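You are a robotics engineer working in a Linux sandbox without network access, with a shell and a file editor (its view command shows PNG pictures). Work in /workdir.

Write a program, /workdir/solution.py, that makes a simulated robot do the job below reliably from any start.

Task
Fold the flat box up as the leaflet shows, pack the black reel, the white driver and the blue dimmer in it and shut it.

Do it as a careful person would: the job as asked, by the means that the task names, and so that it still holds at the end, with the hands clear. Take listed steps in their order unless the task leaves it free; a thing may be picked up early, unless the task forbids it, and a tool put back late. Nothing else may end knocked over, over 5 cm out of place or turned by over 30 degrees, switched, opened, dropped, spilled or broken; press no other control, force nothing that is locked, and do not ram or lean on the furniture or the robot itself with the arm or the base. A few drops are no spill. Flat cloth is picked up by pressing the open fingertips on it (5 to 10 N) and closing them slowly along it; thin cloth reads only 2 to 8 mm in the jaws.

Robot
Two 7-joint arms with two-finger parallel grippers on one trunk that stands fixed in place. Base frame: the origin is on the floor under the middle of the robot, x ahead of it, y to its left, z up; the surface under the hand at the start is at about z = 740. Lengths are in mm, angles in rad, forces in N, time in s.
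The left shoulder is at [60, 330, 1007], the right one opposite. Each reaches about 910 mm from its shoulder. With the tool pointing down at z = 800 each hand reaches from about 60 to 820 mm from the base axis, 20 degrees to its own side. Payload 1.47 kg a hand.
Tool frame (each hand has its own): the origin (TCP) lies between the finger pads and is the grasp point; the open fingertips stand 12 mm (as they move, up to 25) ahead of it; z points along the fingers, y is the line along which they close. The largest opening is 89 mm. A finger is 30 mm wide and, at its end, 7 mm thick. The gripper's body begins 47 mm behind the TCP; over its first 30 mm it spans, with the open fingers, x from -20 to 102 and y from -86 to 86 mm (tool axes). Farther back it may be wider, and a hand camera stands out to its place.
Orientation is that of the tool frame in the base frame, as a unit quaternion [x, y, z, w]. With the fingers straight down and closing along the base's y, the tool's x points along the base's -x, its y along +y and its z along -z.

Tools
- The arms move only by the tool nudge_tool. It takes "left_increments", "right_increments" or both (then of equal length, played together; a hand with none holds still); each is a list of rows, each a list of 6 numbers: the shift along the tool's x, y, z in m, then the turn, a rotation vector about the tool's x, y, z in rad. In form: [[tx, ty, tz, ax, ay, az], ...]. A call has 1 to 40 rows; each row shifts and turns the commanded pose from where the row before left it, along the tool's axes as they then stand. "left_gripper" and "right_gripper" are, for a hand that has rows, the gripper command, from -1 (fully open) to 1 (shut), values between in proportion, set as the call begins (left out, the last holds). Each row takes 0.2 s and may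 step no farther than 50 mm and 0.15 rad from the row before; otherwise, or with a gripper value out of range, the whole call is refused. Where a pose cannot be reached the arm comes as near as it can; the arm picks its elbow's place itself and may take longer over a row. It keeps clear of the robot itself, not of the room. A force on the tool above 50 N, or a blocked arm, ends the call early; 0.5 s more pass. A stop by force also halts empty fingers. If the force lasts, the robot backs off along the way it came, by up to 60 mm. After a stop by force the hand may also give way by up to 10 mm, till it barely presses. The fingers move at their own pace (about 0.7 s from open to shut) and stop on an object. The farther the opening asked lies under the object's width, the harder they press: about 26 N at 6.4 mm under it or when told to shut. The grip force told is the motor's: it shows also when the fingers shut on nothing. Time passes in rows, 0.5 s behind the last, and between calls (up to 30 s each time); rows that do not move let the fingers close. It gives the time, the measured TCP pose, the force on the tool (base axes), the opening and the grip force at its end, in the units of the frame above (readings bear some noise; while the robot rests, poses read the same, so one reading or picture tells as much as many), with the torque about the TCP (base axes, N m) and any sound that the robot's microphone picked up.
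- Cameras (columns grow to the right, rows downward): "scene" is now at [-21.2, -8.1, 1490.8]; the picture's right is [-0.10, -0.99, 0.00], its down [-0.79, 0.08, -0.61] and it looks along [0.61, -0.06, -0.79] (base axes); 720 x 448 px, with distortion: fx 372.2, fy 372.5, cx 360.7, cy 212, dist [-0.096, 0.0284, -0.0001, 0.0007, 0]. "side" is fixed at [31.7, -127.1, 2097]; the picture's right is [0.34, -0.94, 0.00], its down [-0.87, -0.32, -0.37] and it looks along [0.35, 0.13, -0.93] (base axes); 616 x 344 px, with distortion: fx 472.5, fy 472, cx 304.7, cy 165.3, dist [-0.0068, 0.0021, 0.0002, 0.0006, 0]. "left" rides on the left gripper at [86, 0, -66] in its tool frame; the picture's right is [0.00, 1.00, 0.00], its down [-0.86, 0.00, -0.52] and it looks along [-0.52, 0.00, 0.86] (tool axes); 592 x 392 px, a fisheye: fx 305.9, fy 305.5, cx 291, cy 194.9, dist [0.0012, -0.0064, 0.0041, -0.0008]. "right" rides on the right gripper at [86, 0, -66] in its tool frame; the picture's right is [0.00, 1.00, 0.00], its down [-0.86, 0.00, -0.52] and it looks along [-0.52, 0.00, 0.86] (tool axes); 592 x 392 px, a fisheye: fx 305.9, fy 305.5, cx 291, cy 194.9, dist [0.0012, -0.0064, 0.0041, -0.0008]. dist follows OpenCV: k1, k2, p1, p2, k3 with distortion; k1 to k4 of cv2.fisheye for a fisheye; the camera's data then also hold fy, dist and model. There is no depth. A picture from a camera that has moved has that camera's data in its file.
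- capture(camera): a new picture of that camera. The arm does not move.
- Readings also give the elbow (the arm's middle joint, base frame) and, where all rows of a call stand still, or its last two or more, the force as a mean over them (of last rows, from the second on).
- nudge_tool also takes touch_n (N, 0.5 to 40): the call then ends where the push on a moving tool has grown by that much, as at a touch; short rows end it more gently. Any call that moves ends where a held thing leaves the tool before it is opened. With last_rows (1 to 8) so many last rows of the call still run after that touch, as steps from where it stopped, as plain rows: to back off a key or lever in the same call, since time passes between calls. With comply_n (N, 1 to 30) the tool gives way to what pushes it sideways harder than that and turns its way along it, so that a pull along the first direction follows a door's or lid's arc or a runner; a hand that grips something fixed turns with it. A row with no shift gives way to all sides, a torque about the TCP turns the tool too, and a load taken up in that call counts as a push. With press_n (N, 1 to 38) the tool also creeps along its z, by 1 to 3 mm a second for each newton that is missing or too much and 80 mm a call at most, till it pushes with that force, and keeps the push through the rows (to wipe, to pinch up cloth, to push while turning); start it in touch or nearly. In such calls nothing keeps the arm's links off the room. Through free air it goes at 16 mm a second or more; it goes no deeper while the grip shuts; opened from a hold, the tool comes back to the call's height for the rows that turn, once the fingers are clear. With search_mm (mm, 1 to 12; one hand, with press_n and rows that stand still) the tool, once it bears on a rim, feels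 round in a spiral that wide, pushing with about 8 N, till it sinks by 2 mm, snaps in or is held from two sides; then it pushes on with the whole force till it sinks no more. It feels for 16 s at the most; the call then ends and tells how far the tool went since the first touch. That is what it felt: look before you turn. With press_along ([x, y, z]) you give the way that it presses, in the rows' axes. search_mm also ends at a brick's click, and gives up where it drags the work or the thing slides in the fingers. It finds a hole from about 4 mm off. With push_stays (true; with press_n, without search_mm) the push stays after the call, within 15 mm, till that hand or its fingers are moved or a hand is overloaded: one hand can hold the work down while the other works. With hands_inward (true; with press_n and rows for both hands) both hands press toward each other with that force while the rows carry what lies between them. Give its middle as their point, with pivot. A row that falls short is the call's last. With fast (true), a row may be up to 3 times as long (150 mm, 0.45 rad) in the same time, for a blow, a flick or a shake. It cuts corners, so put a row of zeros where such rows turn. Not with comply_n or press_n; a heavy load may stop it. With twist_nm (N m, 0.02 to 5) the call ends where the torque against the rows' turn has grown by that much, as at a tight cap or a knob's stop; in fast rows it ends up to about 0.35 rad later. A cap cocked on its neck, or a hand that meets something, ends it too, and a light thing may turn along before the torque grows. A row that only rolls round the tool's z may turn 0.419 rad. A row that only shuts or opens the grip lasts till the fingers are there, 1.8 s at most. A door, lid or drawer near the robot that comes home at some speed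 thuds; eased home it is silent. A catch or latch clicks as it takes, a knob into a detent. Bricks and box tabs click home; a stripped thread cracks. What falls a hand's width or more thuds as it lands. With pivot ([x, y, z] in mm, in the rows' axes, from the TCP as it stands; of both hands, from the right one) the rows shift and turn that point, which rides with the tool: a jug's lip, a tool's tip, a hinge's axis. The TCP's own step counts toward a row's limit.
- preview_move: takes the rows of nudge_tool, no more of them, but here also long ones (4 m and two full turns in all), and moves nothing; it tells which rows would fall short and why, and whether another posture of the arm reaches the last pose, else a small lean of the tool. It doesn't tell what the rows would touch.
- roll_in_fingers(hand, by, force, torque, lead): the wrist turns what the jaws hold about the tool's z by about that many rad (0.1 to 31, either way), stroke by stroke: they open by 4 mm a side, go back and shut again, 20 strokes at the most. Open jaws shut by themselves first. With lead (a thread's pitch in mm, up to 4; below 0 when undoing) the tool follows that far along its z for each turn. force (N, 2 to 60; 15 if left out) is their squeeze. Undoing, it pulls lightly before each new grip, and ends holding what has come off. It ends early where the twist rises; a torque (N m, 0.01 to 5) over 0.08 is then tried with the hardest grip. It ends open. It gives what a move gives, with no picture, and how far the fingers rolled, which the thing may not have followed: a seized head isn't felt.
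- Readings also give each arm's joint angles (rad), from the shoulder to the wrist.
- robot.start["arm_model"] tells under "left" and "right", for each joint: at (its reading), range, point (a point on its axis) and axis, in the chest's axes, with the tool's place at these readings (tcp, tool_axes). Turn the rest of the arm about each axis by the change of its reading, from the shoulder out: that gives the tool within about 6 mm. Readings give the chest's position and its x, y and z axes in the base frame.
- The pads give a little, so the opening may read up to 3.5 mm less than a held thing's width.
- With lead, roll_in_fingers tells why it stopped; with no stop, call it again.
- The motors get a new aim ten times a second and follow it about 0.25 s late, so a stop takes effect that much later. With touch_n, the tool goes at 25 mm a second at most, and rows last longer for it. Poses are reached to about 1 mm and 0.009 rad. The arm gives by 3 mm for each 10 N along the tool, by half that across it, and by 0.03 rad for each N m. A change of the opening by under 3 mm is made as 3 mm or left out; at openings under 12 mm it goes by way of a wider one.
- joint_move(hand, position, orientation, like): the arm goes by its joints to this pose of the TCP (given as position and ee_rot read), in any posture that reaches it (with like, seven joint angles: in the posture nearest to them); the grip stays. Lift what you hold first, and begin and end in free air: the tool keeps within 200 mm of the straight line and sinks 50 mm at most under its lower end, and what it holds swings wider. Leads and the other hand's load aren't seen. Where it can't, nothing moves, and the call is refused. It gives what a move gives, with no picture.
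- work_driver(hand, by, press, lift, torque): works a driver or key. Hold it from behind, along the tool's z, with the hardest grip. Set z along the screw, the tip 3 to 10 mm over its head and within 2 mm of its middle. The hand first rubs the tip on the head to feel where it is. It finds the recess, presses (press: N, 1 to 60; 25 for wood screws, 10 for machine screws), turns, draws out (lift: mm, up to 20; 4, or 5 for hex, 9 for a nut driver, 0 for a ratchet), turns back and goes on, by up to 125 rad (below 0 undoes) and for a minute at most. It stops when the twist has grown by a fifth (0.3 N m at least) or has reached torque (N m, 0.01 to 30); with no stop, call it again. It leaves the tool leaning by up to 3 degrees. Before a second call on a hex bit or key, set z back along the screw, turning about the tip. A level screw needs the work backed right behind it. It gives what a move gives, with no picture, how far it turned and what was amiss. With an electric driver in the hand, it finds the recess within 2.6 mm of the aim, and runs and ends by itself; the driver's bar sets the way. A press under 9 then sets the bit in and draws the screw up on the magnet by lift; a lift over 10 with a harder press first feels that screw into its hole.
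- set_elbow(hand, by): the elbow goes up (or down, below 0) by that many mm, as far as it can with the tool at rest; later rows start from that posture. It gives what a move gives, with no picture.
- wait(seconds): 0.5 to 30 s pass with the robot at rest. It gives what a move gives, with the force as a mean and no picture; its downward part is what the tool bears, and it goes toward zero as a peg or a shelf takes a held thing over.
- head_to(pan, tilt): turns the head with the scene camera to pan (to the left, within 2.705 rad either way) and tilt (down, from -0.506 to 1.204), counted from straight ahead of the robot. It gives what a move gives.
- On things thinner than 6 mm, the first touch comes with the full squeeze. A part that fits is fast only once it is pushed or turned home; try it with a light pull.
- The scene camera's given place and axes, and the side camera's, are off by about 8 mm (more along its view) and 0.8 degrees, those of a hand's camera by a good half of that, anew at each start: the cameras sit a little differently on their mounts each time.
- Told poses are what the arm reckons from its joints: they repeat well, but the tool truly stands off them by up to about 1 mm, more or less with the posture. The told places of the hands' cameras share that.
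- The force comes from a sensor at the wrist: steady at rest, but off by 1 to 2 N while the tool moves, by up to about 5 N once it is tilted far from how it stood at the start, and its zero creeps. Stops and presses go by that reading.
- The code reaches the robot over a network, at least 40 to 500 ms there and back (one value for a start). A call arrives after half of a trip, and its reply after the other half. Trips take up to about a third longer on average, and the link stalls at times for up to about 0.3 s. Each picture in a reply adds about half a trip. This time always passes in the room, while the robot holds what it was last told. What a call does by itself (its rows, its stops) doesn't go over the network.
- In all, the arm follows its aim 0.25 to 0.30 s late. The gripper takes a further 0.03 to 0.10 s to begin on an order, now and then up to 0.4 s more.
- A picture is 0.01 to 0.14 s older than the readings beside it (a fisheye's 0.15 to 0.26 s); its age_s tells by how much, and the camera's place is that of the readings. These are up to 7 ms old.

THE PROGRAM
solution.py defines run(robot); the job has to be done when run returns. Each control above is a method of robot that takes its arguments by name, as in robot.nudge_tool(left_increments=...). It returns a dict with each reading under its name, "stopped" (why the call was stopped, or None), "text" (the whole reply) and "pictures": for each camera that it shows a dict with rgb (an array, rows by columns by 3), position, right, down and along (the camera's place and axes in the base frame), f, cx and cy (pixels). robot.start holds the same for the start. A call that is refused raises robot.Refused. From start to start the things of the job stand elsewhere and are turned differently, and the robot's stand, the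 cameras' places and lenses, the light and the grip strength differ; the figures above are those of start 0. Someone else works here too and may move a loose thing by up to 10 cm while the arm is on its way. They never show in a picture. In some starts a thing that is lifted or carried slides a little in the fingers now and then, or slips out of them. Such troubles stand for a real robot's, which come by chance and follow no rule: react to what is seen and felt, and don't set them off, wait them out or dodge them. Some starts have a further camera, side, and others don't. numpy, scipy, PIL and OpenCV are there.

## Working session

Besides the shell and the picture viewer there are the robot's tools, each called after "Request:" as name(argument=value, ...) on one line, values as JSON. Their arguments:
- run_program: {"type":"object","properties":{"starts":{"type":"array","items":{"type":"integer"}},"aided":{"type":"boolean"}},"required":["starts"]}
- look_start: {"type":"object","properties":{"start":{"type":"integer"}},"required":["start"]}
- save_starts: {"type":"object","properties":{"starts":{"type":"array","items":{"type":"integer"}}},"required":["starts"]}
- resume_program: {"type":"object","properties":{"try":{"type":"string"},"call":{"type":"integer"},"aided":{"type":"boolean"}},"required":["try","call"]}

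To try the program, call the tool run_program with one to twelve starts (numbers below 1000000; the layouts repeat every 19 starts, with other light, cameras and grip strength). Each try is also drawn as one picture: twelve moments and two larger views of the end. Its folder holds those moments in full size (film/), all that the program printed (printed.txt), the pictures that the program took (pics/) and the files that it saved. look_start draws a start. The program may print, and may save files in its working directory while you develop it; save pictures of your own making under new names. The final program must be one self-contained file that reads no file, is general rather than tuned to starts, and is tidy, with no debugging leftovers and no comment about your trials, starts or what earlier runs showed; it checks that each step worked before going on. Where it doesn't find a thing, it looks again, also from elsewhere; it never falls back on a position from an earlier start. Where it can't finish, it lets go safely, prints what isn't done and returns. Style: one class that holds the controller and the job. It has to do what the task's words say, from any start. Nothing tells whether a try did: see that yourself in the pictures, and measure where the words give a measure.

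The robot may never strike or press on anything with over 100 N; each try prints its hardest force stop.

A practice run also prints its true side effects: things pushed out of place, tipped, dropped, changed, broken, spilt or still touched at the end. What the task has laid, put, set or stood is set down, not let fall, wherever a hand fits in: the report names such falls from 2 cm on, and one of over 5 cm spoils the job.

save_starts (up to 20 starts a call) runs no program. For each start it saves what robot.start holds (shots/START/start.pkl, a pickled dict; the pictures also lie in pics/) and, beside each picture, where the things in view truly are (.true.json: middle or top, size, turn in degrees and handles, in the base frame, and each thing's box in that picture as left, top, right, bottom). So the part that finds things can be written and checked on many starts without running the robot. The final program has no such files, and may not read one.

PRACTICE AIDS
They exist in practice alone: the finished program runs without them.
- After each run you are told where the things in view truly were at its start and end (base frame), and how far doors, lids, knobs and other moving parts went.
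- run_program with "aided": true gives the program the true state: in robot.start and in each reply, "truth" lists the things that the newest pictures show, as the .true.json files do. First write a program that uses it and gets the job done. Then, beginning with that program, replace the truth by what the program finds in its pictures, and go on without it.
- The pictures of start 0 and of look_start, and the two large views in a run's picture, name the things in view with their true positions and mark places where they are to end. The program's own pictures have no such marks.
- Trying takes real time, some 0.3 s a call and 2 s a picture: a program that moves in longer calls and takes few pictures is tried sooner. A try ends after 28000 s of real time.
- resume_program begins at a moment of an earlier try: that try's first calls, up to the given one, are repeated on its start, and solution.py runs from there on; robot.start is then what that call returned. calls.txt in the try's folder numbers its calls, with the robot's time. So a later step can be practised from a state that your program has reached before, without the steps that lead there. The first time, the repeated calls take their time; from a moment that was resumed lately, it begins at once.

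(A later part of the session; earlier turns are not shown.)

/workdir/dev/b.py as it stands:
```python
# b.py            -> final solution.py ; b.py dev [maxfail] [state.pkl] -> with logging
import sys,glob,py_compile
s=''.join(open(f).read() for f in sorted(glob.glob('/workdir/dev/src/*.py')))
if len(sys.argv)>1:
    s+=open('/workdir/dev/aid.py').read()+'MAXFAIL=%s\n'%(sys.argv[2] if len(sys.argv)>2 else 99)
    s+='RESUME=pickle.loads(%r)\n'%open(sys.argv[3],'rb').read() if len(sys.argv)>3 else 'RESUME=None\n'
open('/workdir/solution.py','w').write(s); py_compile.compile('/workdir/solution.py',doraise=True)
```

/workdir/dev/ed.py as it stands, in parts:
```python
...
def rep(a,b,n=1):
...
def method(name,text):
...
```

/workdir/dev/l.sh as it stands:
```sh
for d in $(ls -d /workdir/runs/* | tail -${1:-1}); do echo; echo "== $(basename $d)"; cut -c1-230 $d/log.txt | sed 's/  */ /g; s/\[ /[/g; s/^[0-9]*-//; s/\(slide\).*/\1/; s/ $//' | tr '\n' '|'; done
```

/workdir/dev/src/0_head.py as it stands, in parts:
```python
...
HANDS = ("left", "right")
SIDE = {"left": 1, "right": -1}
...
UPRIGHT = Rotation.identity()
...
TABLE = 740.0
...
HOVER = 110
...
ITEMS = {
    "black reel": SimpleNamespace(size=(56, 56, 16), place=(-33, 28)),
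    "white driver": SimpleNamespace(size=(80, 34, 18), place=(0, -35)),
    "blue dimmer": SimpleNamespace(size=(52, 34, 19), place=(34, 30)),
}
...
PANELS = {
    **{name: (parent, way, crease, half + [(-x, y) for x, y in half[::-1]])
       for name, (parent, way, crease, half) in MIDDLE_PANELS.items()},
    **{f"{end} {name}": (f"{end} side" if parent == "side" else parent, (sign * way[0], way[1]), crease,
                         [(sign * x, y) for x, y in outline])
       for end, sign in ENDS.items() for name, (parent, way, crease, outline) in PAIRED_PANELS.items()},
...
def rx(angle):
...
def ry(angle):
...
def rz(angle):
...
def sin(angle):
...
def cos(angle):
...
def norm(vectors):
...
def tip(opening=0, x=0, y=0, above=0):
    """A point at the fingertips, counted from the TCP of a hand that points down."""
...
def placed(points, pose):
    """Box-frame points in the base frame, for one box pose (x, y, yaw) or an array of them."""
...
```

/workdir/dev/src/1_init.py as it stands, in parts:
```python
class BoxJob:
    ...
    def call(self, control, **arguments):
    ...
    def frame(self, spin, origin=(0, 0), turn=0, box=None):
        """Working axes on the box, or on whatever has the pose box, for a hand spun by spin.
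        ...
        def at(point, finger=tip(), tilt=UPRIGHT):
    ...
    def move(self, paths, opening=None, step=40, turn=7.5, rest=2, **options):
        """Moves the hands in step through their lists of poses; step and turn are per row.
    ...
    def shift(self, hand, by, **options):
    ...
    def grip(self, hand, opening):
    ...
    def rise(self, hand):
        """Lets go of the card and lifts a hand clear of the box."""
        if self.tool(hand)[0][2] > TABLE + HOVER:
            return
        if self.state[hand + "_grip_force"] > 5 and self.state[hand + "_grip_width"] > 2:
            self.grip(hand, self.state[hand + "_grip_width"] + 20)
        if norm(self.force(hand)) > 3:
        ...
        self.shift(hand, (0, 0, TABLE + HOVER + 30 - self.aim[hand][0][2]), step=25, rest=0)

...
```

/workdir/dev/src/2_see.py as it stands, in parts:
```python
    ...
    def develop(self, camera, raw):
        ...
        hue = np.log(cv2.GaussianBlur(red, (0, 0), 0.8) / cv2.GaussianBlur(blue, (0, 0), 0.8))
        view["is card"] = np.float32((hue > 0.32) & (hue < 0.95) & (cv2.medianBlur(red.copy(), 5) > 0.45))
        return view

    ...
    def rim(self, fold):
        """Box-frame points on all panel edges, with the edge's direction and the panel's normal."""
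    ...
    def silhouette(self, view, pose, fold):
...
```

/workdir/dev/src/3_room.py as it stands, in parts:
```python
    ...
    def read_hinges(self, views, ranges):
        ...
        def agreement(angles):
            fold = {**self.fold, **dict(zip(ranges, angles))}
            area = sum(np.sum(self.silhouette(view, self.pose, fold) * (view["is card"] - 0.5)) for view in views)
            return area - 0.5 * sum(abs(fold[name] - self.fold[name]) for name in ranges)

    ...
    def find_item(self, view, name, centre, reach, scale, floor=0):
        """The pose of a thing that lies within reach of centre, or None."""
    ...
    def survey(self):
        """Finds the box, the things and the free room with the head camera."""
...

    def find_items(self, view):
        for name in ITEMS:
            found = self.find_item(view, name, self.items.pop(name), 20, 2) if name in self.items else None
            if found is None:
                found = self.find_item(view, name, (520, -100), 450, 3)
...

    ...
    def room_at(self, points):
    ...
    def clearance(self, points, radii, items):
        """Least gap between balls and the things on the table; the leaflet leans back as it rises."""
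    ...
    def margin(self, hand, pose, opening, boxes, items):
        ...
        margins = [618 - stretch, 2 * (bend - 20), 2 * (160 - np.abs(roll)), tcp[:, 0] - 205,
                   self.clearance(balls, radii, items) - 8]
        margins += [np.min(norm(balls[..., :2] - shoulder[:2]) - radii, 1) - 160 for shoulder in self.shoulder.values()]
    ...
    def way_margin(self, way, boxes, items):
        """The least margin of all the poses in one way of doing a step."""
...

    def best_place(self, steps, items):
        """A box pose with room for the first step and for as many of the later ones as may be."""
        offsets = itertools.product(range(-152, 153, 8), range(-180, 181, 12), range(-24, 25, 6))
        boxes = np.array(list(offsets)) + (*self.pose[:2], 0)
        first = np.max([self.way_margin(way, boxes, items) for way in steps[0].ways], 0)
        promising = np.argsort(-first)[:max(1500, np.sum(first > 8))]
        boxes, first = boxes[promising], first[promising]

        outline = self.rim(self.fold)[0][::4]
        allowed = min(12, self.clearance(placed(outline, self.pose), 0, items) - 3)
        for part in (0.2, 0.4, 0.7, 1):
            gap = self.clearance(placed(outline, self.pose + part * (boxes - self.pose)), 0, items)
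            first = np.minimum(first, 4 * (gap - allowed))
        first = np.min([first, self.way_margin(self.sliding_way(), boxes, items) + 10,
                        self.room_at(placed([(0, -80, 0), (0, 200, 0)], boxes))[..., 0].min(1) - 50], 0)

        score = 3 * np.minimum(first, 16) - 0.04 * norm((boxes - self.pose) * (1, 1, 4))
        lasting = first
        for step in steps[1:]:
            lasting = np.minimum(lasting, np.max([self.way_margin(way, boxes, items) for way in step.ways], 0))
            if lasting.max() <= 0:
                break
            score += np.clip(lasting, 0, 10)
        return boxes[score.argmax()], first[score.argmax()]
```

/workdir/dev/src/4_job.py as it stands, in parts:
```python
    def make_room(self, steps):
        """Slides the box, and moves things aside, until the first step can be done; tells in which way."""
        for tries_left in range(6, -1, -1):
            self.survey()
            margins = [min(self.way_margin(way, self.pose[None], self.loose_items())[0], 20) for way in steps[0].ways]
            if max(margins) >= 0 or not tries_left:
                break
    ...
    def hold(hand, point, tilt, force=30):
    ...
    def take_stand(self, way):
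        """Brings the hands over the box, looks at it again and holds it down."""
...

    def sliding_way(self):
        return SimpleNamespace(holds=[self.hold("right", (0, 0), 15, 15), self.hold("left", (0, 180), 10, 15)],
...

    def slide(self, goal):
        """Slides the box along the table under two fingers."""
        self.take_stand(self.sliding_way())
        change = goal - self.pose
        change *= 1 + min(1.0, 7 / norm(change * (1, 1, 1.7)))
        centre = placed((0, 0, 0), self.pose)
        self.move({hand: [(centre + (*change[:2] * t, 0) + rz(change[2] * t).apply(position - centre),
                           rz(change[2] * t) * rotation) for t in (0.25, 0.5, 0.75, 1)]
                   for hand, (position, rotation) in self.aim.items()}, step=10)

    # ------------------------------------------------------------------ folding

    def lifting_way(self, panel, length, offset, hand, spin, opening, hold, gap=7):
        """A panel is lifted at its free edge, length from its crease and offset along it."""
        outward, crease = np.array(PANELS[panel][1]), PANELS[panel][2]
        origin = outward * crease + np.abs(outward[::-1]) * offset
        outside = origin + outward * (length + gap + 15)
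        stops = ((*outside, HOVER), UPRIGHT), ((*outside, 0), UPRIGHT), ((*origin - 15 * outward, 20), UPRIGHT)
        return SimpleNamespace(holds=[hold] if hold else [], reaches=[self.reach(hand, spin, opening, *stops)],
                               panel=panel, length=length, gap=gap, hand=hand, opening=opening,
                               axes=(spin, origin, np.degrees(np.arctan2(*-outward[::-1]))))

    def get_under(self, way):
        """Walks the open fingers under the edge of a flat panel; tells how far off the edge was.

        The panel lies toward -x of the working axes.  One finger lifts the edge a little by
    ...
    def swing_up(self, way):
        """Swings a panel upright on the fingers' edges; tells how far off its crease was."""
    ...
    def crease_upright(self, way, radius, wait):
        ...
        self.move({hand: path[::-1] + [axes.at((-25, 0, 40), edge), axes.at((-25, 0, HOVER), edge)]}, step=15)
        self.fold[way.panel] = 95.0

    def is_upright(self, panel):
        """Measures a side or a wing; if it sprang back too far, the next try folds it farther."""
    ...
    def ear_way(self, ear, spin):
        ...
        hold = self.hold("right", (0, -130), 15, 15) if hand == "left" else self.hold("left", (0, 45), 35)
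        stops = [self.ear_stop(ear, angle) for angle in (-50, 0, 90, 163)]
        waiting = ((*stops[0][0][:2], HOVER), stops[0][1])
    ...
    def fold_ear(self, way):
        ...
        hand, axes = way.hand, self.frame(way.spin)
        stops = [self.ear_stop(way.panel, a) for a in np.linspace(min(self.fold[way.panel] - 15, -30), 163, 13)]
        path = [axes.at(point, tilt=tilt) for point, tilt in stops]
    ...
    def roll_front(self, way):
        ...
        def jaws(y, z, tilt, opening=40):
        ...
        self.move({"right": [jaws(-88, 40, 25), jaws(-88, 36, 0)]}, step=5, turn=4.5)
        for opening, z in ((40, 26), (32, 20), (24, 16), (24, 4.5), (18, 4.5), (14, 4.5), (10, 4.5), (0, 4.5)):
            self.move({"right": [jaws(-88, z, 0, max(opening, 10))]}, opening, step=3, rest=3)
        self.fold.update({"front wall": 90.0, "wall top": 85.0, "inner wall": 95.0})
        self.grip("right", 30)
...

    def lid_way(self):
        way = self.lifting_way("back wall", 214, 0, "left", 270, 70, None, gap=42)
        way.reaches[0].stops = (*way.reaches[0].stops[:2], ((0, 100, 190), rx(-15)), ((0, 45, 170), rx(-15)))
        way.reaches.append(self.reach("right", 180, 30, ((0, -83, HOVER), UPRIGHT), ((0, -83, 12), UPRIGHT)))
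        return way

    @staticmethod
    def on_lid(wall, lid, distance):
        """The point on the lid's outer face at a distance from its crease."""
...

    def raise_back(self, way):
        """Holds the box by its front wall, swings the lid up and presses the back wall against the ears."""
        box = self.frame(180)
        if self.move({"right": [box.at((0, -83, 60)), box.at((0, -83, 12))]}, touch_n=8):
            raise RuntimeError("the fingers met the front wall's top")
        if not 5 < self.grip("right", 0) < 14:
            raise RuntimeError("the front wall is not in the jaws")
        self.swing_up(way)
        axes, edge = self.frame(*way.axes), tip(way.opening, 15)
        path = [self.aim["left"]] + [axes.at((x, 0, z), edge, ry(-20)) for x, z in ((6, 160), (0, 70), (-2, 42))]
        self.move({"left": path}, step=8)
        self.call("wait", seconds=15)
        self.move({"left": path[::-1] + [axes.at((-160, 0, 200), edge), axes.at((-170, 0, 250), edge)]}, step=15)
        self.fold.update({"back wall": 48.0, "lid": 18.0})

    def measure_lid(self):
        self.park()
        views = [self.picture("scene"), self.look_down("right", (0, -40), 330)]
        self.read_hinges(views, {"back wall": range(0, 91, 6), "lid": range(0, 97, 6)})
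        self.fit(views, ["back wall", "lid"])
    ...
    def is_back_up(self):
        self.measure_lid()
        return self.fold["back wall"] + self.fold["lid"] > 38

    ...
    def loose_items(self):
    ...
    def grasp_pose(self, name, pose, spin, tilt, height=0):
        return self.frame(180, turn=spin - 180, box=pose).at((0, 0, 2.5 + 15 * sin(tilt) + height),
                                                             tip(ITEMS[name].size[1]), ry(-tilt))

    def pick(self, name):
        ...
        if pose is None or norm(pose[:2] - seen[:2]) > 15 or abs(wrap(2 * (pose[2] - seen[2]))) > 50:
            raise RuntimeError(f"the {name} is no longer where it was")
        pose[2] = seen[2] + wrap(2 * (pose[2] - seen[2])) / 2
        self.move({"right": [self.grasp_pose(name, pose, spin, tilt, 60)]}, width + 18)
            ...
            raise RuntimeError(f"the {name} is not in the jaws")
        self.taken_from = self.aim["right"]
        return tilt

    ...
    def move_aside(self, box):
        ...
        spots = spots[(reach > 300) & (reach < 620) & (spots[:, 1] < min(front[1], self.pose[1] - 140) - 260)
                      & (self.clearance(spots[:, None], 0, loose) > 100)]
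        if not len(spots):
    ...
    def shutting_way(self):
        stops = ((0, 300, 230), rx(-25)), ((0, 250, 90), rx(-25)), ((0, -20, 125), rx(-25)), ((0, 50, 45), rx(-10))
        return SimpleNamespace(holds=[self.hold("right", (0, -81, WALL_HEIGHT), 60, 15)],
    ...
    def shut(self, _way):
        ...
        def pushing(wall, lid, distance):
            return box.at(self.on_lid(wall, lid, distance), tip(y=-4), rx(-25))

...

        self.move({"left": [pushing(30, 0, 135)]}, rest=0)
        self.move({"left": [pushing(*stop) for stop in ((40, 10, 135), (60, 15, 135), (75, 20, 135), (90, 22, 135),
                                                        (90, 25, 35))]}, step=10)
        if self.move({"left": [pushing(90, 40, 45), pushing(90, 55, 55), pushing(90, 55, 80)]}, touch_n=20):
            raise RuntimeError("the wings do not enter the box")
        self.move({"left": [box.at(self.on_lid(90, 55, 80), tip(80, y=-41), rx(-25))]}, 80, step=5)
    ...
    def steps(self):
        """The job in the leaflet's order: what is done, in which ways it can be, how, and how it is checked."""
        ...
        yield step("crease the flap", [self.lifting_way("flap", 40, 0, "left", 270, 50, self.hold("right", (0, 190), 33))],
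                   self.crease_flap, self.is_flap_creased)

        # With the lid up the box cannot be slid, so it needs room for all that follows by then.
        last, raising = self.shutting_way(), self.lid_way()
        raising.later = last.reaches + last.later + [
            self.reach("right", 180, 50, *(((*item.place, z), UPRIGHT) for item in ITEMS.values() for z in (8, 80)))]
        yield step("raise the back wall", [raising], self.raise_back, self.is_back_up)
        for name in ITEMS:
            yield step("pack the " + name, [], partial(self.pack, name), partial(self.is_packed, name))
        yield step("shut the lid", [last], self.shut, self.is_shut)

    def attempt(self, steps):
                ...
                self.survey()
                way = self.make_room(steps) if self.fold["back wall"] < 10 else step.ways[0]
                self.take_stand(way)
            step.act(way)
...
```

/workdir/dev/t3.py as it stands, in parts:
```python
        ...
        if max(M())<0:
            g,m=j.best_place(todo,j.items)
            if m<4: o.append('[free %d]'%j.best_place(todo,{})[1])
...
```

View /workdir/dev/a.png

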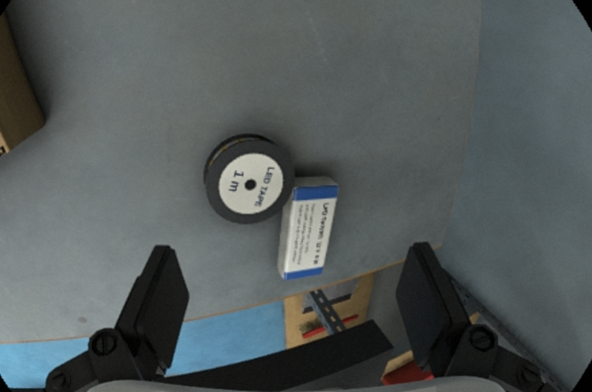

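```bash
cd /workdir/dev && cat > p.py <<'E'
from ed import *
rep('''        return self.frame(180, turn=spin - 180, box=pose).at((0, 0, 2.5 + 15 * sin(tilt) + height),
                                                             tip(ITEMS[name].size[1]), ry(-tilt))''','''        axes = self.frame(spin, turn=spin - 180, box=pose)
        return axes.at((0, 0, 2.5 + 15 * sin(tilt) + height), tip(ITEMS[name].size[1]), ry(-tilt))''')
rep('''        view["is card"] = np.float32((hue > 0.32) & (hue < 0.95) & (cv2.medianBlur(red.copy(), 5) > 0.45))''',
'''        view["lit"] = cv2.medianBlur(red.copy(), 5) > 0.45
        view["is card"] = np.float32((hue > 0.32) & (hue < 0.95) & view["lit"])''')
rep('''            area = sum(np.sum(self.silhouette(view, self.pose, fold) * (view["is card"] - 0.5)) for view in views)''',
'''            area = sum(np.sum(self.silhouette(view, self.pose, fold) * (view["is card"] - 0.5 * view["lit"]))
                       for view in views)''')
method('clearance','''
    def gaps(self, points, radii, items):
        """Least gaps between balls and the leaflet (which leans back), what is beside the table, and each thing."""
        low = points[..., 2] - TABLE - radii
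        gaps = [self.room_at(points - np.clip(low, 0, 150)[..., None] * (0.4, 0, 0))[..., 1] - radii,
                np.maximum(self.room_at(points)[..., 2] - radii, low - 35)]
        for name, pose in items.items():
            length, width, height = ITEMS[name].size
            offset = (points[..., :2] - pose[:2]) @ rz(pose[2]).as_matrix()[:2, :2]
            corner = width / 2 if name == "black reel" else 0
            beyond = np.abs(offset) - (length / 2 - corner, width / 2 - corner)
            away = norm(np.maximum(beyond, 0)) + np.minimum(beyond.max(-1), 0) - corner
            gaps.append(np.maximum(away - radii, low - height))
        return np.min(gaps, -1)
''')
rep('self.clearance(balls, radii, items) - 8]','self.gaps(balls, radii, items).min(0) - 8]')
rep('(self.clearance(spots[:, None], 0, loose) > 100)','(self.gaps(spots[:, None], 0, loose).min(0) > 90)')
method('best_place','''
    def best_place(self, steps, items):
        """A box pose with room for the first step and for as many of the later ones as may be."""
        offsets = itertools.product(range(-152, 153, 8), range(-180, 181, 12), range(-30, 31, 6))
        boxes = np.array(list(offsets)) + (*self.pose[:2], 0)
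        first = self.step_margin(steps[0].ways, boxes, items)
        promising = np.argsort(-first)[:max(2500, np.sum(first > 8))]
        boxes, first = boxes[promising], first[promising]

        # On its way the box must not come up against anything, and it should end well clear of the things.
        outline = self.rim(self.fold)[0][::4]
        allowed = np.minimum(12, self.gaps(placed(outline, self.pose[None]), 0, items) - 4)
        for part in (0.15, 0.35, 0.55, 0.8, 1):
            gaps = self.gaps(placed(outline, self.pose + part * (boxes - self.pose)), 0, items)
            first = np.minimum(first, 5 * np.min(gaps - allowed, 0))
        first = np.min([first, *(gaps[2:] - 15) / 2, self.step_margin(self.sliding_ways(), boxes, items) + 10,
                        self.room_at(placed([(0, -80, 0), (0, 200, 0)], boxes))[..., 0].min(1) - 50], 0)

        score = 3 * np.minimum(first, 16) - 0.04 * norm((boxes - self.pose) * (1, 1, 4))
        lasting = first
        for step in steps[1:]:
            lasting = np.minimum(lasting, self.step_margin(step.ways, boxes, items))
            if lasting.max() <= 0 or self.fold["near side"] < 80:
                break
            score += np.clip(lasting, 0, 10)
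        return boxes[score.argmax()], first[score.argmax()]
''')
rep('''    def best_place(self''','''    def step_margin(self, ways, boxes, items):
        return np.max([self.way_margin(way, boxes, items) for way in ways], 0)

    def best_place(self''')
method('sliding_way','''
    def sliding_ways(self):
        """The flat blank is slid under two fingers; once a wall stands, the box is taken by that."""
        if self.fold["near side"] < 80:
            return [SimpleNamespace(holds=[self.hold("right", (0, -60), 15, 15), self.hold("left", (0, 210), 10, 15)],
                                    reaches=[])]
        stops = [((-81, -30, z), UPRIGHT) for z in (HOVER, 24)]
        return [SimpleNamespace(holds=[], reaches=[self.reach(hand, 90 * SIDE[hand], 30, *stops)]) for hand in HANDS]
''')
method('slide','''
    def slide(self, goal):
        ends = np.array([self.pose, goal])
        way = max(self.sliding_ways(), key=lambda way: self.way_margin(way, ends, self.loose_items()).min())
        self.take_stand(way)
        for reach in way.reaches:
            self.pinch(reach)
        change, centre = goal - self.pose, placed((0, 0, 0), self.pose)
        if way.holds:
            change *= 1 + min(1.0, 7 / norm(change * (1, 1, 1.7)))

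        def path(position, rotation):
            return [(centre + (*change[:2] * t, 0) + rz(change[2] * t).apply(position - centre),
                     rz(change[2] * t) * rotation) for t in (0.25, 0.5, 0.75, 1)]

        self.move({part.hand: path(*self.aim[part.hand]) for part in way.holds + way.reaches},
                  step=5, turn=2, touch_n=15)

    def pinch(self, reach):
        """Takes an upright wall between the jaws."""
        if self.move({reach.hand: [self.frame(reach.spin).at(reach.stops[1][0])]}, touch_n=6):
            raise RuntimeError("the fingers met the top of the wall")
        if not 0.5 < self.grip(reach.hand, 0) < 14:
            raise RuntimeError("the wall is not in the jaws")
''')
rep('''self.state[hand + "_grip_width"] > 2:''','''self.state[hand + "_grip_width"] > 0.5:''')
rep('''        for opening, z in ((40, 26), (32, 20), (24, 16), (24, 4.5), (18, 4.5), (14, 4.5), (10, 4.5), (0, 4.5)):
            self.move({"right": [jaws(-88, z, 0, max(opening, 10))]}, opening, step=3, rest=3)
''','''        for opening, z in ((40, 26), (33, 18), (29, 13), (29, 7), (23, 7.5), (17, 8), (0, 8)):
            self.move({"right": [jaws(-88, z, 0, max(opening, 10))]}, opening, step=3, rest=3)
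        for _ in range(6):
            if self.state["right_grip_width"] < 11.5:
                break
            # The tabs drag on the floor: the arm helps the jaws and takes some of the weight off.
            lacking = (0, -12, 3) - axes.push("right")
            self.shift("right", rz(self.pose[2]).apply(np.clip(lacking * (0, 0.7, 0.35), -3, 2)), step=2, rest=4)
        self.move({"right": [jaws(-88, 9, 0, self.state["right_grip_width"])]}, step=2)
''')
rep('''        self.fold[way.panel] = 95.0
''','''        self.fold[way.panel] = 95.0
        self.fold.update({name: -42.0 for name, panel in PANELS.items() if panel[0] == way.panel})
''')
rep('min(self.fold[way.panel] - 15, -30)','min(self.fold[way.panel] - 12, -56)')
rep('for angle in (-50, 0, 90, 163)','for angle in (-56, 0, 90, 163)')
method('lid_way','''
    def lid_way(self):
        way = self.lifting_way("back wall", 214, 0, "left", 270, 70, None, gap=42)
        way.reaches[0].stops = (*way.reaches[0].stops[:2], ((0, 100, 190), rx(-15)), ((0, 168, 15), rx(-35)),
                                ((0, 102, 38), rx(-20)))
        way.reaches.append(self.reach("right", 180, 30, ((0, -83, HOVER), UPRIGHT), ((0, -83, 12), UPRIGHT)))
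        return way
''')
method('raise_back','''
    def raise_back(self, way):
        """Holds the box by its front wall, lifts the lid and then presses the back wall against the ears."""
        self.pinch(way.reaches[1])
        axes, edge = self.frame(*way.axes), tip(way.opening, 15)

        def behind(angle, radius, tilt):
            return axes.at((-radius * cos(angle), 0, 1.5 + radius * sin(angle)), edge, ry(-tilt))

        if self.fold["back wall"] + self.fold["lid"] < 20:
            self.swing_up(way)
            self.move({"left": [behind(51, 255, 0)]}, step=15, rest=0)
        self.move({"left": [behind(35, 208, 35), behind(17, 73, 35)]}, step=15, rest=0)
        arc = [behind(22, 58, 35), behind(45, 56, 32), behind(70, 47, 25), behind(87.5, 42, 20)]
        self.move({"left": arc}, step=4)
        self.call("wait", seconds=15)
        self.move({"left": [arc[2], behind(40, 70, 32), behind(35, 208, 35), behind(55, 305, 0)]}, step=15)
        self.fold.update({"back wall": 48.0, "lid": 30.0})
''')
rep('return self.fold["back wall"] + self.fold["lid"] > 38','return self.fold["back wall"] > 35')
rep('''        stops = ((0, 300, 230), rx(-25)), ((0, 250, 90), rx(-25)), ((0, -20, 125), rx(-25)), ((0, 50, 45), rx(-10))''',
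'''        stops = ((0, 250, 150), rx(-50)), ((0, 165, 61), rx(-50)), ((0, 22, 98), rx(-25)), ((0, 50, 45), rx(-10))''')
rep('''            return box.at(self.on_lid(wall, lid, distance), tip(y=-4), rx(-25))''','''            return box.at(self.on_lid(wall, lid, distance), tip(y=-4), rx(-np.clip(130 - wall - lid, 25, 50)))''')
rep('''        self.move({"left": [pushing(30, 0, 135)]}, rest=0)
        self.move({"left": [pushing(*stop) for stop in ((40, 10, 135), (60, 15, 135), (75, 20, 135), (90, 22, 135),
                                                        (90, 25, 35))]}, step=10)
        if self.move({"left": [pushing(90, 40, 45), pushing(90, 55, 55), pushing(90, 55, 80)]}, touch_n=20):
''','''        # The fingers slide outward on the lid, so that their friction draws the back wall upright.
        self.move({"left": [pushing(30, 15, 50)]}, step=20, rest=0)
        stops = (50, 30, 52), (70, 30, 60), (90, 28, 70), (90, 42, 75), (90, 55, 80)
        if self.move({"left": [pushing(*stop) for stop in stops]}, step=5, touch_n=20):
''')
rep('''                self.survey()
                way = self.make_room(steps) if self.fold["back wall"] < 10 else step.ways[0]
''','''                way = self.make_room(steps)
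''')
rep('''        # With the lid up the box cannot be slid, so it needs room for all that follows by then.
        last, raising = self.shutting_way(), self.lid_way()
        raising.later = last.reaches + last.later + [
            self.reach("right", 180, 50, *(((*item.place, z), UPRIGHT) for item in ITEMS.values() for z in (8, 80)))]
        yield step("raise the back wall", [raising], self.raise_back, self.is_back_up)
''','''        yield step("raise the back wall", [self.lid_way()], self.raise_back, self.is_back_up)
''')
rep('''                   self.crease_flap, self.is_flap_creased)

''','''                   self.crease_flap, self.is_flap_creased)
''')
rep('[last], self.shut','[self.shutting_way()], self.shut')
rep('''((0, -83, 12), UPRIGHT)))
        return way''','''((0, -83, 12), UPRIGHT)))
        way.later = [self.reach("right", 180, 50, ((*item.place, 8), UPRIGHT), ((*item.place, 80), UPRIGHT))
                     for item in ITEMS.values()]
        return way''')
rep('''    def find_items(self, view):
        for name in ITEMS:
            found = self.find_item(view, name, self.items.pop(name), 20, 2) if name in self.items else None''','''    def find_items(self, view):
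        """A thing that is hidden from the head camera keeps its place until a hand has looked there."""
        for name in ITEMS:
            found = self.find_item(view, name, self.items[name], 20, 2) if name in self.items else None''')
rep('''> 50:
            raise RuntimeError(f"the {name} is no longer where it was")''','''> 50:
            del self.items[name]
            raise RuntimeError(f"the {name} is no longer where it was")''')
rep('''        self.taken_from = self.aim["right"]
''','''        del self.items[name]
        self.taken_from = self.aim["right"]
''')
E
python3 p.py && python3 b.py dev 2 && cat t3.py | head -50
```

```text
import pickle,time,sys,glob
sys.path.insert(0,'/workdir/dev')
from tr import truth
exec(''.join(open(f).read() for f in sorted(glob.glob('/workdir/dev/src/*.py'))))
np.set_printoptions(precision=0,suppress=True,linewidth=200)
L=[(355,490,688,248,812,-148),(245,540,580,408,648,-8),(190,508,584,416,528,-8),(345,448,722,320,745,-112),(240,552,584,448,648,32),(200,512,580,292,660,-116),(245,560,740,340,640,-64),(250,428,708,292,660,-128),(340,644,628,500,728,100),(290,608,780,420,768,-92),(255,568,708,428,704,0),(185,480,628,340,664,-80),(295,440,628,336,668,-80),(185,520,580,192,672,-212),(310,652,728,548,760,132),(190,492,660,236,608,-180),(345,572,840,400,800,-12),(315,580,768,420,736,4),(295,572,688,388,768,-24)]
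for i in map(int,sys.argv[1:]):
    j=BoxJob(SimpleNamespace(start=pickle.load(open(f'shots/{i}/start.pkl','rb')))); T=truth(i)
    e,l,x0,y0,x1,y1=L[i]; X,Y=j.cells[...,0],j.cells[...,1]
    table=(X>e)&(Y<l)&(X<e+700); tall=(Y<y0)&(Y>y1)&(X>x0+(x1-x0)*(Y-y0)/(y1-y0))
    j.room=np.dstack([-distance_from(table),distance_from(tall),distance_from(~table&(X>e+60))+10])
    j.pose=np.r_[T['flat box']['centre'][:2],T['flat box']['yaw']]
    j.items={n:np.r_[T[n]['centre'][:2],T[n]['yaw']] for n in ITEMS}
    todo=[s for s in j.steps() if s.ways][:-1]; o=[]; t=time.time()
    while todo:
        s=todo[0]; M=lambda:[min(20,j.way_margin(w,j.pose[None],j.items)[0]) for w in s.ways]
        w=s.ways[0]; tag=''.join(a[0] for a in w.panel.split())
        if max(M())<0:
            g,m=j.best_place(todo,j.items)
            if m<4: o.append('[free %d]'%j.best_place(todo,{})[1])
            j.pose=g; o.append('->%s'%g.round())
        o.append('%s%d:%d'%(tag,np.argmax(M()),max(M())))
        j.fold[w.panel]=90
        if w.panel=='front wall': j.fold.update({'wall top':90,'inner wall':90})
        todo.pop(0)
    print(i,' '.join(o),'%.0fs'%(time.time()-t))
```

```bash
cd /workdir && python3 - <<'E'
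import sys; sys.path.insert(0,'dev')
from ed import *
rep('''                  step=5, turn=2, touch_n=15)
''','''                  step=5, turn=2, touch_n=15)
        for reach in way.reaches:
            self.grip(reach.hand, reach.opening)
''')
s=open('dev/t3.py').read()
s=s.replace("if s.ways][:-1]","if s.ways]").replace("w=s.ways[0]; tag","w=s.ways[0]; w.panel=getattr(w,'panel','lid'); tag").replace("j.fold[w.panel]=90\n","j.fold[w.panel]=90\n        if w.panel=='back wall': j.fold.update({'back wall':48,'lid':30})\n        if 'side' in w.panel: j.fold.update({n:-42 for n,p in PANELS.items() if p[0]==w.panel})\n").replace("o.append('%s%d:%d'%(tag,np.argmax(M()),max(M())))","o.append(tag+(':%d'%max(M()) if max(M())<6 else ''))")
open('dev/t3.py','w').write(s)
E
nproc; seq 0 18 | OMP_NUM_THREADS=1 xargs -P 4 -n 1 python3 dev/t3.py | sed 's/  */ /g; s/\[ /[/g; s/\.//g' | sort -n; python3 dev/b.py dev 2
```

```text
2
0 ns:0 fs fbe nbe ->[479 103 -12] ffe nfe fw nw fw f bw l 16s
1 ns fs fbe nbe:3 [free 16] ->[401 186 -6] ffe nfe ->[449 186 0] fw ->[521 42 24] nw fw f bw l 48s
2 ns:0 ->[329 90 18] fs fbe ->[369 66 -6] nbe:4 ffe nfe ->[393 90 -6] fw nw ->[361 114 6] fw f bw l 53s
3 ns ->[489 -15 -6] fs fbe nbe ffe nfe fw nw ->[481 -15 0] fw f bw l 40s
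4 ns:5 fs fbe nbe ->[425 66 0] ffe nfe fw nw ->[385 78 6] fw f bw l 26s
5 ns fs fbe nbe ffe:4 nfe:3 ->[447 88 6] fw nw fw f bw l 14s
6 ns ->[424 216 -24] fs fbe nbe:3 ffe nfe ->[472 204 -6] fw ->[424 144 -6] nw fw f bw l 54s
7 ns fs fbe nbe ->[433 28 0] ffe nfe fw nw fw f bw l 20s
8 ->[517 233 24] ns fs:1 ->[421 293 -12] fbe nbe:4 ->[421 221 -18] ffe:5 nfe ->[413 269 0] fw ->[445 137 -18] nw ->[413 137 0] fw f bw l 69s
9 ns fs:3 fbe nbe:3 ffe nfe ->[464 250 -6] fw ->[424 142 -12] nw fw f bw l 25s
10 ns fs fbe nbe ->[405 166 -12] ffe nfe fw:4 nw fw f bw l 15s
11 ->[389 93 -18] ns fs ->[413 81 12] fbe nbe ffe nfe fw ->[485 69 18] nw fw f bw l 49s
12 ->[478 83 12] ns fs:1 ->[374 11 0] fbe nbe ffe nfe fw ->[422 11 -12] nw ->[414 11 6] fw f bw l 50s
13 ns fs:1 ->[442 78 24] fbe nbe ->[426 126 0] ffe nfe fw nw fw f bw l 31s
14 ->[497 249 -6] ns fs fbe nbe:0 ->[425 237 -30] ffe nfe ->[401 273 0] fw ->[409 153 -18] nw fw f bw l 48s
15 ns:0 fs fbe nbe ffe nfe fw ->[416 -9 0] nw fw f bw l 15s
16 ->[534 184 -18] ns fs:5 fbe nbe ->[462 124 -12] ffe nfe fw nw fw f bw l 31s
17 ns fs fbe ->[502 170 30] nbe ->[398 182 -6] ffe nfe fw ->[414 146 -18] nw fw f bw l 33s
18 ns ->[442 196 -24] fs fbe nbe:4 ffe nfe ->[418 148 -12] fw nw fw f bw l 29s
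```

Request:
run_program(starts=[8,0,1], aided=true)

```text
start 8: the program ran to its end; ended at 1255 s after 501 calls; force stops 0; side effects: none; picture: runs/036_start8/film.png
truly, at the start (base frame, mm): flat box middle [485.0, 221.0, 741.0], turned 21.0 degrees; black reel middle [461.0, -184.0, 748.0], turned 150.0 degrees; flat box inside top [484.0, 223.0, 743.0], turned 21.0 degrees; white driver middle [448.0, -22.0, 749.0], turned -168.0 degrees; blue dimmer middle [703.0, -60.0, 749.0], turned -64.0 degrees; flat box left back ear middle [346.0, 287.0, 741.0], turned to 0.0 degrees (shut 90.0, open 0.0); flat box left side middle [386.0, 183.0, 741.0], turned to 0.0 degrees (shut 90.0, open 0.0); flat box back wall middle [445.0, 325.0, 741.0], turned to -0.0 degrees (shut 90.0, open 0.0); flat box left front ear middle [426.0, 78.0, 741.0], turned to -0.0 degrees (shut 90.0, open 0.0); flat box left lid wing middle [316.0, 393.0, 741.0], turned to 0.0 degrees (shut 90.0, open 0.0); flat box inner wall middle [544.0, 66.0, 741.0], turned to -0.0 degrees (shut 90.0, open 0.0); flat box lid middle [407.0, 424.0, 741.0], turned to -0.0 degrees (shut 90.0, open 0.0); flat box wall top middle [535.0, 91.0, 741.0], turned to -0.0 degrees (shut 90.0, open 0.0); flat box right back ear middle [544.0, 363.0, 741.0], turned to 0.0 degrees (shut 90.0, open 0.0); flat box front wall middle [525.0, 117.0, 741.0], turned to -0.0 degrees (shut 90.0, open 0.0); flat box right side middle [584.0, 259.0, 741.0], turned to -0.0 degrees (shut 90.0, open 0.0)
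truly, at the end (base frame, mm): flat box middle [436.0, 87.0, 741.0], turned 2.0 degrees; black reel middle [461.0, -184.0, 748.0], turned 150.0 degrees; flat box inside top [436.0, 88.0, 743.0], turned 2.0 degrees; white driver middle [421.0, -300.0, 749.0], turned -180.0 degrees; blue dimmer middle [703.0, -60.0, 749.0], turned -64.0 degrees; flat box wall top middle [439.0, 3.0, 791.0], turned to 88.0 degrees (shut 90.0, open 0.0); flat box inner wall middle [438.0, 7.0, 767.0], turned to 91.2 degrees (shut 90.0, open 0.0); flat box front wall middle [439.0, 0.0, 766.0], turned to 89.4 degrees (shut 90.0, open 0.0); flat box left front ear middle [387.0, 2.0, 766.0], turned to 89.6 degrees (shut 90.0, open 0.0); flat box right front ear middle [490.0, 5.0, 765.0], turned to 89.6 degrees (shut 90.0, open 0.0); flat box left side middle [355.0, 84.0, 766.0], turned to 90.9 degrees (shut 90.0, open 0.0); flat box right side middle [517.0, 89.0, 766.0], turned to 91.3 degrees (shut 90.0, open 0.0); flat box left back ear middle [380.0, 167.0, 766.0], turned to 92.2 degrees (shut 90.0, open 0.0); flat box right back ear middle [487.0, 170.0, 765.0], turned to 91.6 degrees (shut 90.0, open 0.0); flat box back wall middle [433.0, 198.0, 743.0], turned to 2.9 degrees (shut 90.0, open 0.0); flat box left lid wing middle [355.0, 299.0, 781.0], turned to 93.9 degrees (shut 90.0, open 0.0)
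truly, parts that move: flat box left back ear turns from 90 (shut) to 0 (open) degrees: 0 at the start, -71.5 to 162.4 on the way, 92.2 at the end; flat box left side turns from 90 (shut) to 0 (open) degrees: 0 at the start, 0 to 158.6 on the way, 90.9 at the end; flat box back wall turns from 90 (shut) to 0 (open) degrees: -0 at the start, -0.9 to 5.1 on the way, 2.9 at the end; flat box left front ear turns from 90 (shut) to 0 (open) degrees: -0 at the start, -71.5 to 162.8 on the way, 89.6 at the end; flat box left lid wing turns from 90 (shut) to 0 (open) degrees: 0 at the start, 0 to 160.9 on the way, 93.9 at the end; flat box inner wall turns from 90 (shut) to 0 (open) degrees: -0 at the start, -0 to 108.8 on the way, 91.2 at the end; flat box lid turns from 90 (shut) to 0 (open) degrees: -0 at the start, -0.1 to 55.5 on the way, 9.3 at the end; flat box wall top turns from 90 (shut) to 0 (open) degrees: -0 at the start, -0 to 98.4 on the way, 88 at the end
While trying to raise the back wall: the fingers missed the edge of the back wall

start 0: the program ran to its end; ended at 1036 s after 409 calls; force stops 0; side effects: none; picture: runs/036_start0/film.png
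truly, at the start (base frame, mm): flat box middle [503.0, 103.0, 741.0], turned 34.0 degrees; black reel middle [529.0, -162.0, 748.0], turned -102.0 degrees; flat box inside top [503.0, 105.0, 743.0], turned 34.0 degrees; white driver middle [731.0, -273.0, 749.0], turned 161.0 degrees; blue dimmer middle [632.0, -182.0, 749.0], turned -84.0 degrees; flat box back wall middle [442.0, 196.0, 741.0], turned to -0.0 degrees (shut 90.0, open 0.0); flat box left back ear middle [354.0, 136.0, 741.0], turned to 0.0 degrees (shut 90.0, open 0.0); flat box left side middle [415.0, 44.0, 741.0], turned to 0.0 degrees (shut 90.0, open 0.0); flat box right back ear middle [530.0, 254.0, 741.0], turned to 0.0 degrees (shut 90.0, open 0.0); flat box right side middle [592.0, 162.0, 741.0], turned to -0.0 degrees (shut 90.0, open 0.0); flat box lid middle [383.0, 284.0, 741.0], turned to -0.0 degrees (shut 90.0, open 0.0); flat box left lid wing middle [301.0, 233.0, 741.0], turned to 0.0 degrees (shut 90.0, open 0.0); flat box front wall middle [565.0, 11.0, 741.0], turned to -0.0 degrees (shut 90.0, open 0.0); flat box left front ear middle [478.0, -49.0, 741.0], turned to -0.0 degrees (shut 90.0, open 0.0); flat box right lid wing middle [461.0, 340.0, 741.0], turned to 0.0 degrees (shut 90.0, open 0.0); flat box wall top middle [581.0, -12.0, 741.0], turned to -0.0 degrees (shut 90.0, open 0.0)
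truly, at the end (base frame, mm): flat box middle [450.0, 107.0, 741.0], turned -5.0 degrees; black reel middle [529.0, -162.0, 748.0], turned -102.0 degrees; flat box inside top [450.0, 109.0, 743.0], turned -5.0 degrees; white driver middle [731.0, -273.0, 749.0], turned 161.0 degrees; blue dimmer middle [632.0, -182.0, 749.0], turned -84.0 degrees; flat box wall top middle [442.0, 24.0, 791.0], turned to 87.3 degrees (shut 90.0, open 0.0); flat box inner wall middle [443.0, 28.0, 767.0], turned to 91.9 degrees (shut 90.0, open 0.0); flat box front wall middle [442.0, 20.0, 766.0], turned to 89.4 degrees (shut 90.0, open 0.0); flat box right front ear middle [494.0, 19.0, 765.0], turned to 89.6 degrees (shut 90.0, open 0.0); flat box left front ear middle [391.0, 28.0, 766.0], turned to 89.6 degrees (shut 90.0, open 0.0); flat box right side middle [530.0, 100.0, 766.0], turned to 91.5 degrees (shut 90.0, open 0.0); flat box left side middle [369.0, 114.0, 766.0], turned to 90.9 degrees (shut 90.0, open 0.0); flat box right back ear middle [510.0, 184.0, 765.0], turned to 91.8 degrees (shut 90.0, open 0.0); flat box left back ear middle [404.0, 193.0, 766.0], turned to 92.7 degrees (shut 90.0, open 0.0); flat box back wall middle [460.0, 218.0, 742.0], turned to 2.2 degrees (shut 90.0, open 0.0); flat box right lid wing middle [544.0, 315.0, 778.0], turned to 95.6 degrees (shut 90.0, open 0.0)
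truly, parts that move: flat box back wall turns from 90 (shut) to 0 (open) degrees: -0 at the start, -0.8 to 6.3 on the way, 2.2 at the end; flat box left back ear turns from 90 (shut) to 0 (open) degrees: 0 at the start, -69.9 to 162.8 on the way, 92.7 at the end; flat box left side turns from 90 (shut) to 0 (open) degrees: 0 at the start, 0 to 158.1 on the way, 90.9 at the end; flat box right back ear turns from 90 (shut) to 0 (open) degrees: 0 at the start, -76.8 to 161.9 on the way, 91.8 at the end; flat box right side turns from 90 (shut) to 0 (open) degrees: -0 at the start, -0 to 160.3 on the way, 91.5 at the end; flat box lid turns from 90 (shut) to 0 (open) degrees: -0 at the start, -0 to 53.2 on the way, 8.9 at the end; flat box left lid wing turns from 90 (shut) to 0 (open) degrees: 0 at the start, 0 to 160.6 on the way, 92.8 at the end; flat box front wall turns from 90 (shut) to 0 (open) degrees: -0 at the start, -0 to 90.7 on the way, 89.4 at the end
While trying to raise the back wall: the fingers missed the edge of the back wall

start 1: the program ran to its end; ended at 1116 s after 426 calls; force stops 0; side effects: none; picture: runs/036_start1/film.png
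truly, at the start (base frame, mm): flat box middle [441.0, 150.0, 741.0], turned 38.0 degrees; black reel middle [597.0, -192.0, 748.0], turned -163.0 degrees; flat box inside top [440.0, 151.0, 743.0], turned 38.0 degrees; white driver middle [440.0, -182.0, 749.0], turned 159.0 degrees; blue dimmer middle [323.0, -46.0, 749.0], turned -60.0 degrees; flat box back wall middle [373.0, 238.0, 741.0], turned to -0.0 degrees (shut 90.0, open 0.0); flat box right side middle [525.0, 215.0, 741.0], turned to -0.0 degrees (shut 90.0, open 0.0); flat box left side middle [357.0, 85.0, 741.0], turned to 0.0 degrees (shut 90.0, open 0.0); flat box right back ear middle [457.0, 302.0, 741.0], turned to 0.0 degrees (shut 90.0, open 0.0); flat box left back ear middle [289.0, 172.0, 741.0], turned to 0.0 degrees (shut 90.0, open 0.0); flat box front wall middle [509.0, 62.0, 741.0], turned to -0.0 degrees (shut 90.0, open 0.0); box leaflet middle [703.0, 209.0, 873.0], turned -80.0 degrees; flat box wall top middle [526.0, 40.0, 741.0], turned to -0.0 degrees (shut 90.0, open 0.0); flat box right front ear middle [593.0, 126.0, 741.0], turned to -0.0 degrees (shut 90.0, open 0.0); flat box left front ear middle [426.0, -4.0, 741.0], turned to -0.0 degrees (shut 90.0, open 0.0); flat box lid middle [308.0, 322.0, 741.0], turned to -0.0 degrees (shut 90.0, open 0.0)
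truly, at the end (base frame, mm): flat box middle [458.0, 145.0, 741.0], turned 19.0 degrees; black reel middle [597.0, -192.0, 748.0], turned -163.0 degrees; flat box inside top [457.0, 147.0, 743.0], turned 19.0 degrees; white driver middle [440.0, -182.0, 749.0], turned 159.0 degrees; blue dimmer middle [323.0, -46.0, 749.0], turned -60.0 degrees; flat box wall top middle [485.0, 66.0, 791.0], turned to 88.8 degrees (shut 90.0, open 0.0); flat box inner wall middle [483.0, 70.0, 766.0], turned to 90.3 degrees (shut 90.0, open 0.0); flat box front wall middle [486.0, 63.0, 766.0], turned to 89.4 degrees (shut 90.0, open 0.0); flat box left front ear middle [435.0, 50.0, 766.0], turned to 89.6 degrees (shut 90.0, open 0.0); flat box right front ear middle [533.0, 83.0, 765.0], turned to 89.6 degrees (shut 90.0, open 0.0); flat box left side middle [381.0, 119.0, 766.0], turned to 90.4 degrees (shut 90.0, open 0.0); flat box right side middle [534.0, 171.0, 766.0], turned to 91.5 degrees (shut 90.0, open 0.0); flat box left back ear middle [380.0, 206.0, 766.0], turned to 91.9 degrees (shut 90.0, open 0.0); flat box right back ear middle [482.0, 241.0, 765.0], turned to 91.7 degrees (shut 90.0, open 0.0); flat box back wall middle [422.0, 251.0, 743.0], turned to 3.4 degrees (shut 90.0, open 0.0); box leaflet middle [704.0, 209.0, 873.0], turned -80.0 degrees
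truly, parts that move: flat box back wall turns from 90 (shut) to 0 (open) degrees: -0 at the start, -0.7 to 3.4 on the way, 3.4 at the end; flat box right side turns from 90 (shut) to 0 (open) degrees: -0 at the start, -0 to 160.2 on the way, 91.5 at the end; flat box left side turns from 90 (shut) to 0 (open) degrees: 0 at the start, 0 to 158.5 on the way, 90.4 at the end; flat box right back ear turns from 90 (shut) to 0 (open) degrees: 0 at the start, -76.5 to 161.6 on the way, 91.7 at the end; flat box left back ear turns from 90 (shut) to 0 (open) degrees: 0 at the start, -71.1 to 162.2 on the way, 91.9 at the end; flat box front wall turns from 90 (shut) to 0 (open) degrees: -0 at the start, -0 to 90.6 on the way, 89.4 at the end; flat box wall top turns from 90 (shut) to 0 (open) degrees: -0 at the start, -0 to 98 on the way, 88.8 at the end; flat box right front ear turns from 90 (shut) to 0 (open) degrees: -0 at the start, -76.5 to 160.5 on the way, 89.6 at the end
```

```bash
cd /workdir && sh dev/l.sh 3
```

```text
== 036_start0
25 blank|54 side NS93/95 NFE-37/-40 NBE-38/-40|88 side FS95/96 FFE-46/-44 FBE-45/-44|108 ear FS88/90 FBE89/92|129 ear NS87/90 NBE89/93|131 slide|162 ear FS92/92 FFE92/91|185 ear NS90/92 NFE95/93| ! 227 ['heard: click, click']|240 over FW87/89 WT85/88 IW95/92 NFE95/90 FFE92/90|270 wing NWg90/93|272 slide|311 wing FWg94/96|340 flap F44/44|368 wall FAILED BW0/3 L14/10 F44/54|PRINT While trying to raise the back wall: the fingers missed the edge of the back wall|391 wall FAILED BW6/6 L17/16 F44/70|409 wall FAILED BW1/2 L10/9 F44/62|end 1035.8 elbow -489.9 1|
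== 036_start1
24 blank|56 side NS94/95 NFE-38/-40 NBE-39/-40|88 side FS95/96 FFE-47/-44 FBE-45/-44|109 ear FS88/89 FBE89/92|131 ear NS88/89 NBE89/92|133 slide|164 ear FS91/92 FFE95/92|186 ear NS91/92 NFE95/92|188 slide| ! 237 ['heard: click, click']|251 over FW89/89 WT85/92 IW95/88 NS91/90 NFE95/90 FFE95/90|284 wing NWg93/95|286 slide|325 wing FWg94/96|354 flap F40/44|382 wall FAILED WT85/90 IW95/89 BW3/3 L11/11 F40/55|404 wall FAILED F40/58|426 wall FAILED L9/9 F40/59|end 1115.8 elbow -480.1 1|
== 036_start8
24 blank|25 slide|43 slide|58 slide|74 slide|120 side NS94/95 NFE-39/-41 NBE-39/-41|154 side FS95/96 FFE-44/-44 FBE-44/-44|156 slide|185 ear NS94/90 FS88/89 FBE92/92|209 ear NS87/89 NBE89/92|224 slide|255 ear NS87/90 FS91/91 FFE92/92|278 ear NS91/92 NFE92/93| ! 319 ['heard: click, click']|332 over FW88/89 WT85/89 IW95/90 NFE92/90 FFE92/90|363 wing NWg92/94|365 slide|404 wing FWg95/96|433 flap F41/43|461 wall FAILED BW-2/3 L16/10 F41/55|PRINT While trying to raise the back wall: the fingers missed the edge of the back wall|483 wall FAILED BW5/5 L16/16 F41/71|501 wall FAILED BW3/3 L10/9 F41/57|end 1254.9 elbow -537.1 274|
```

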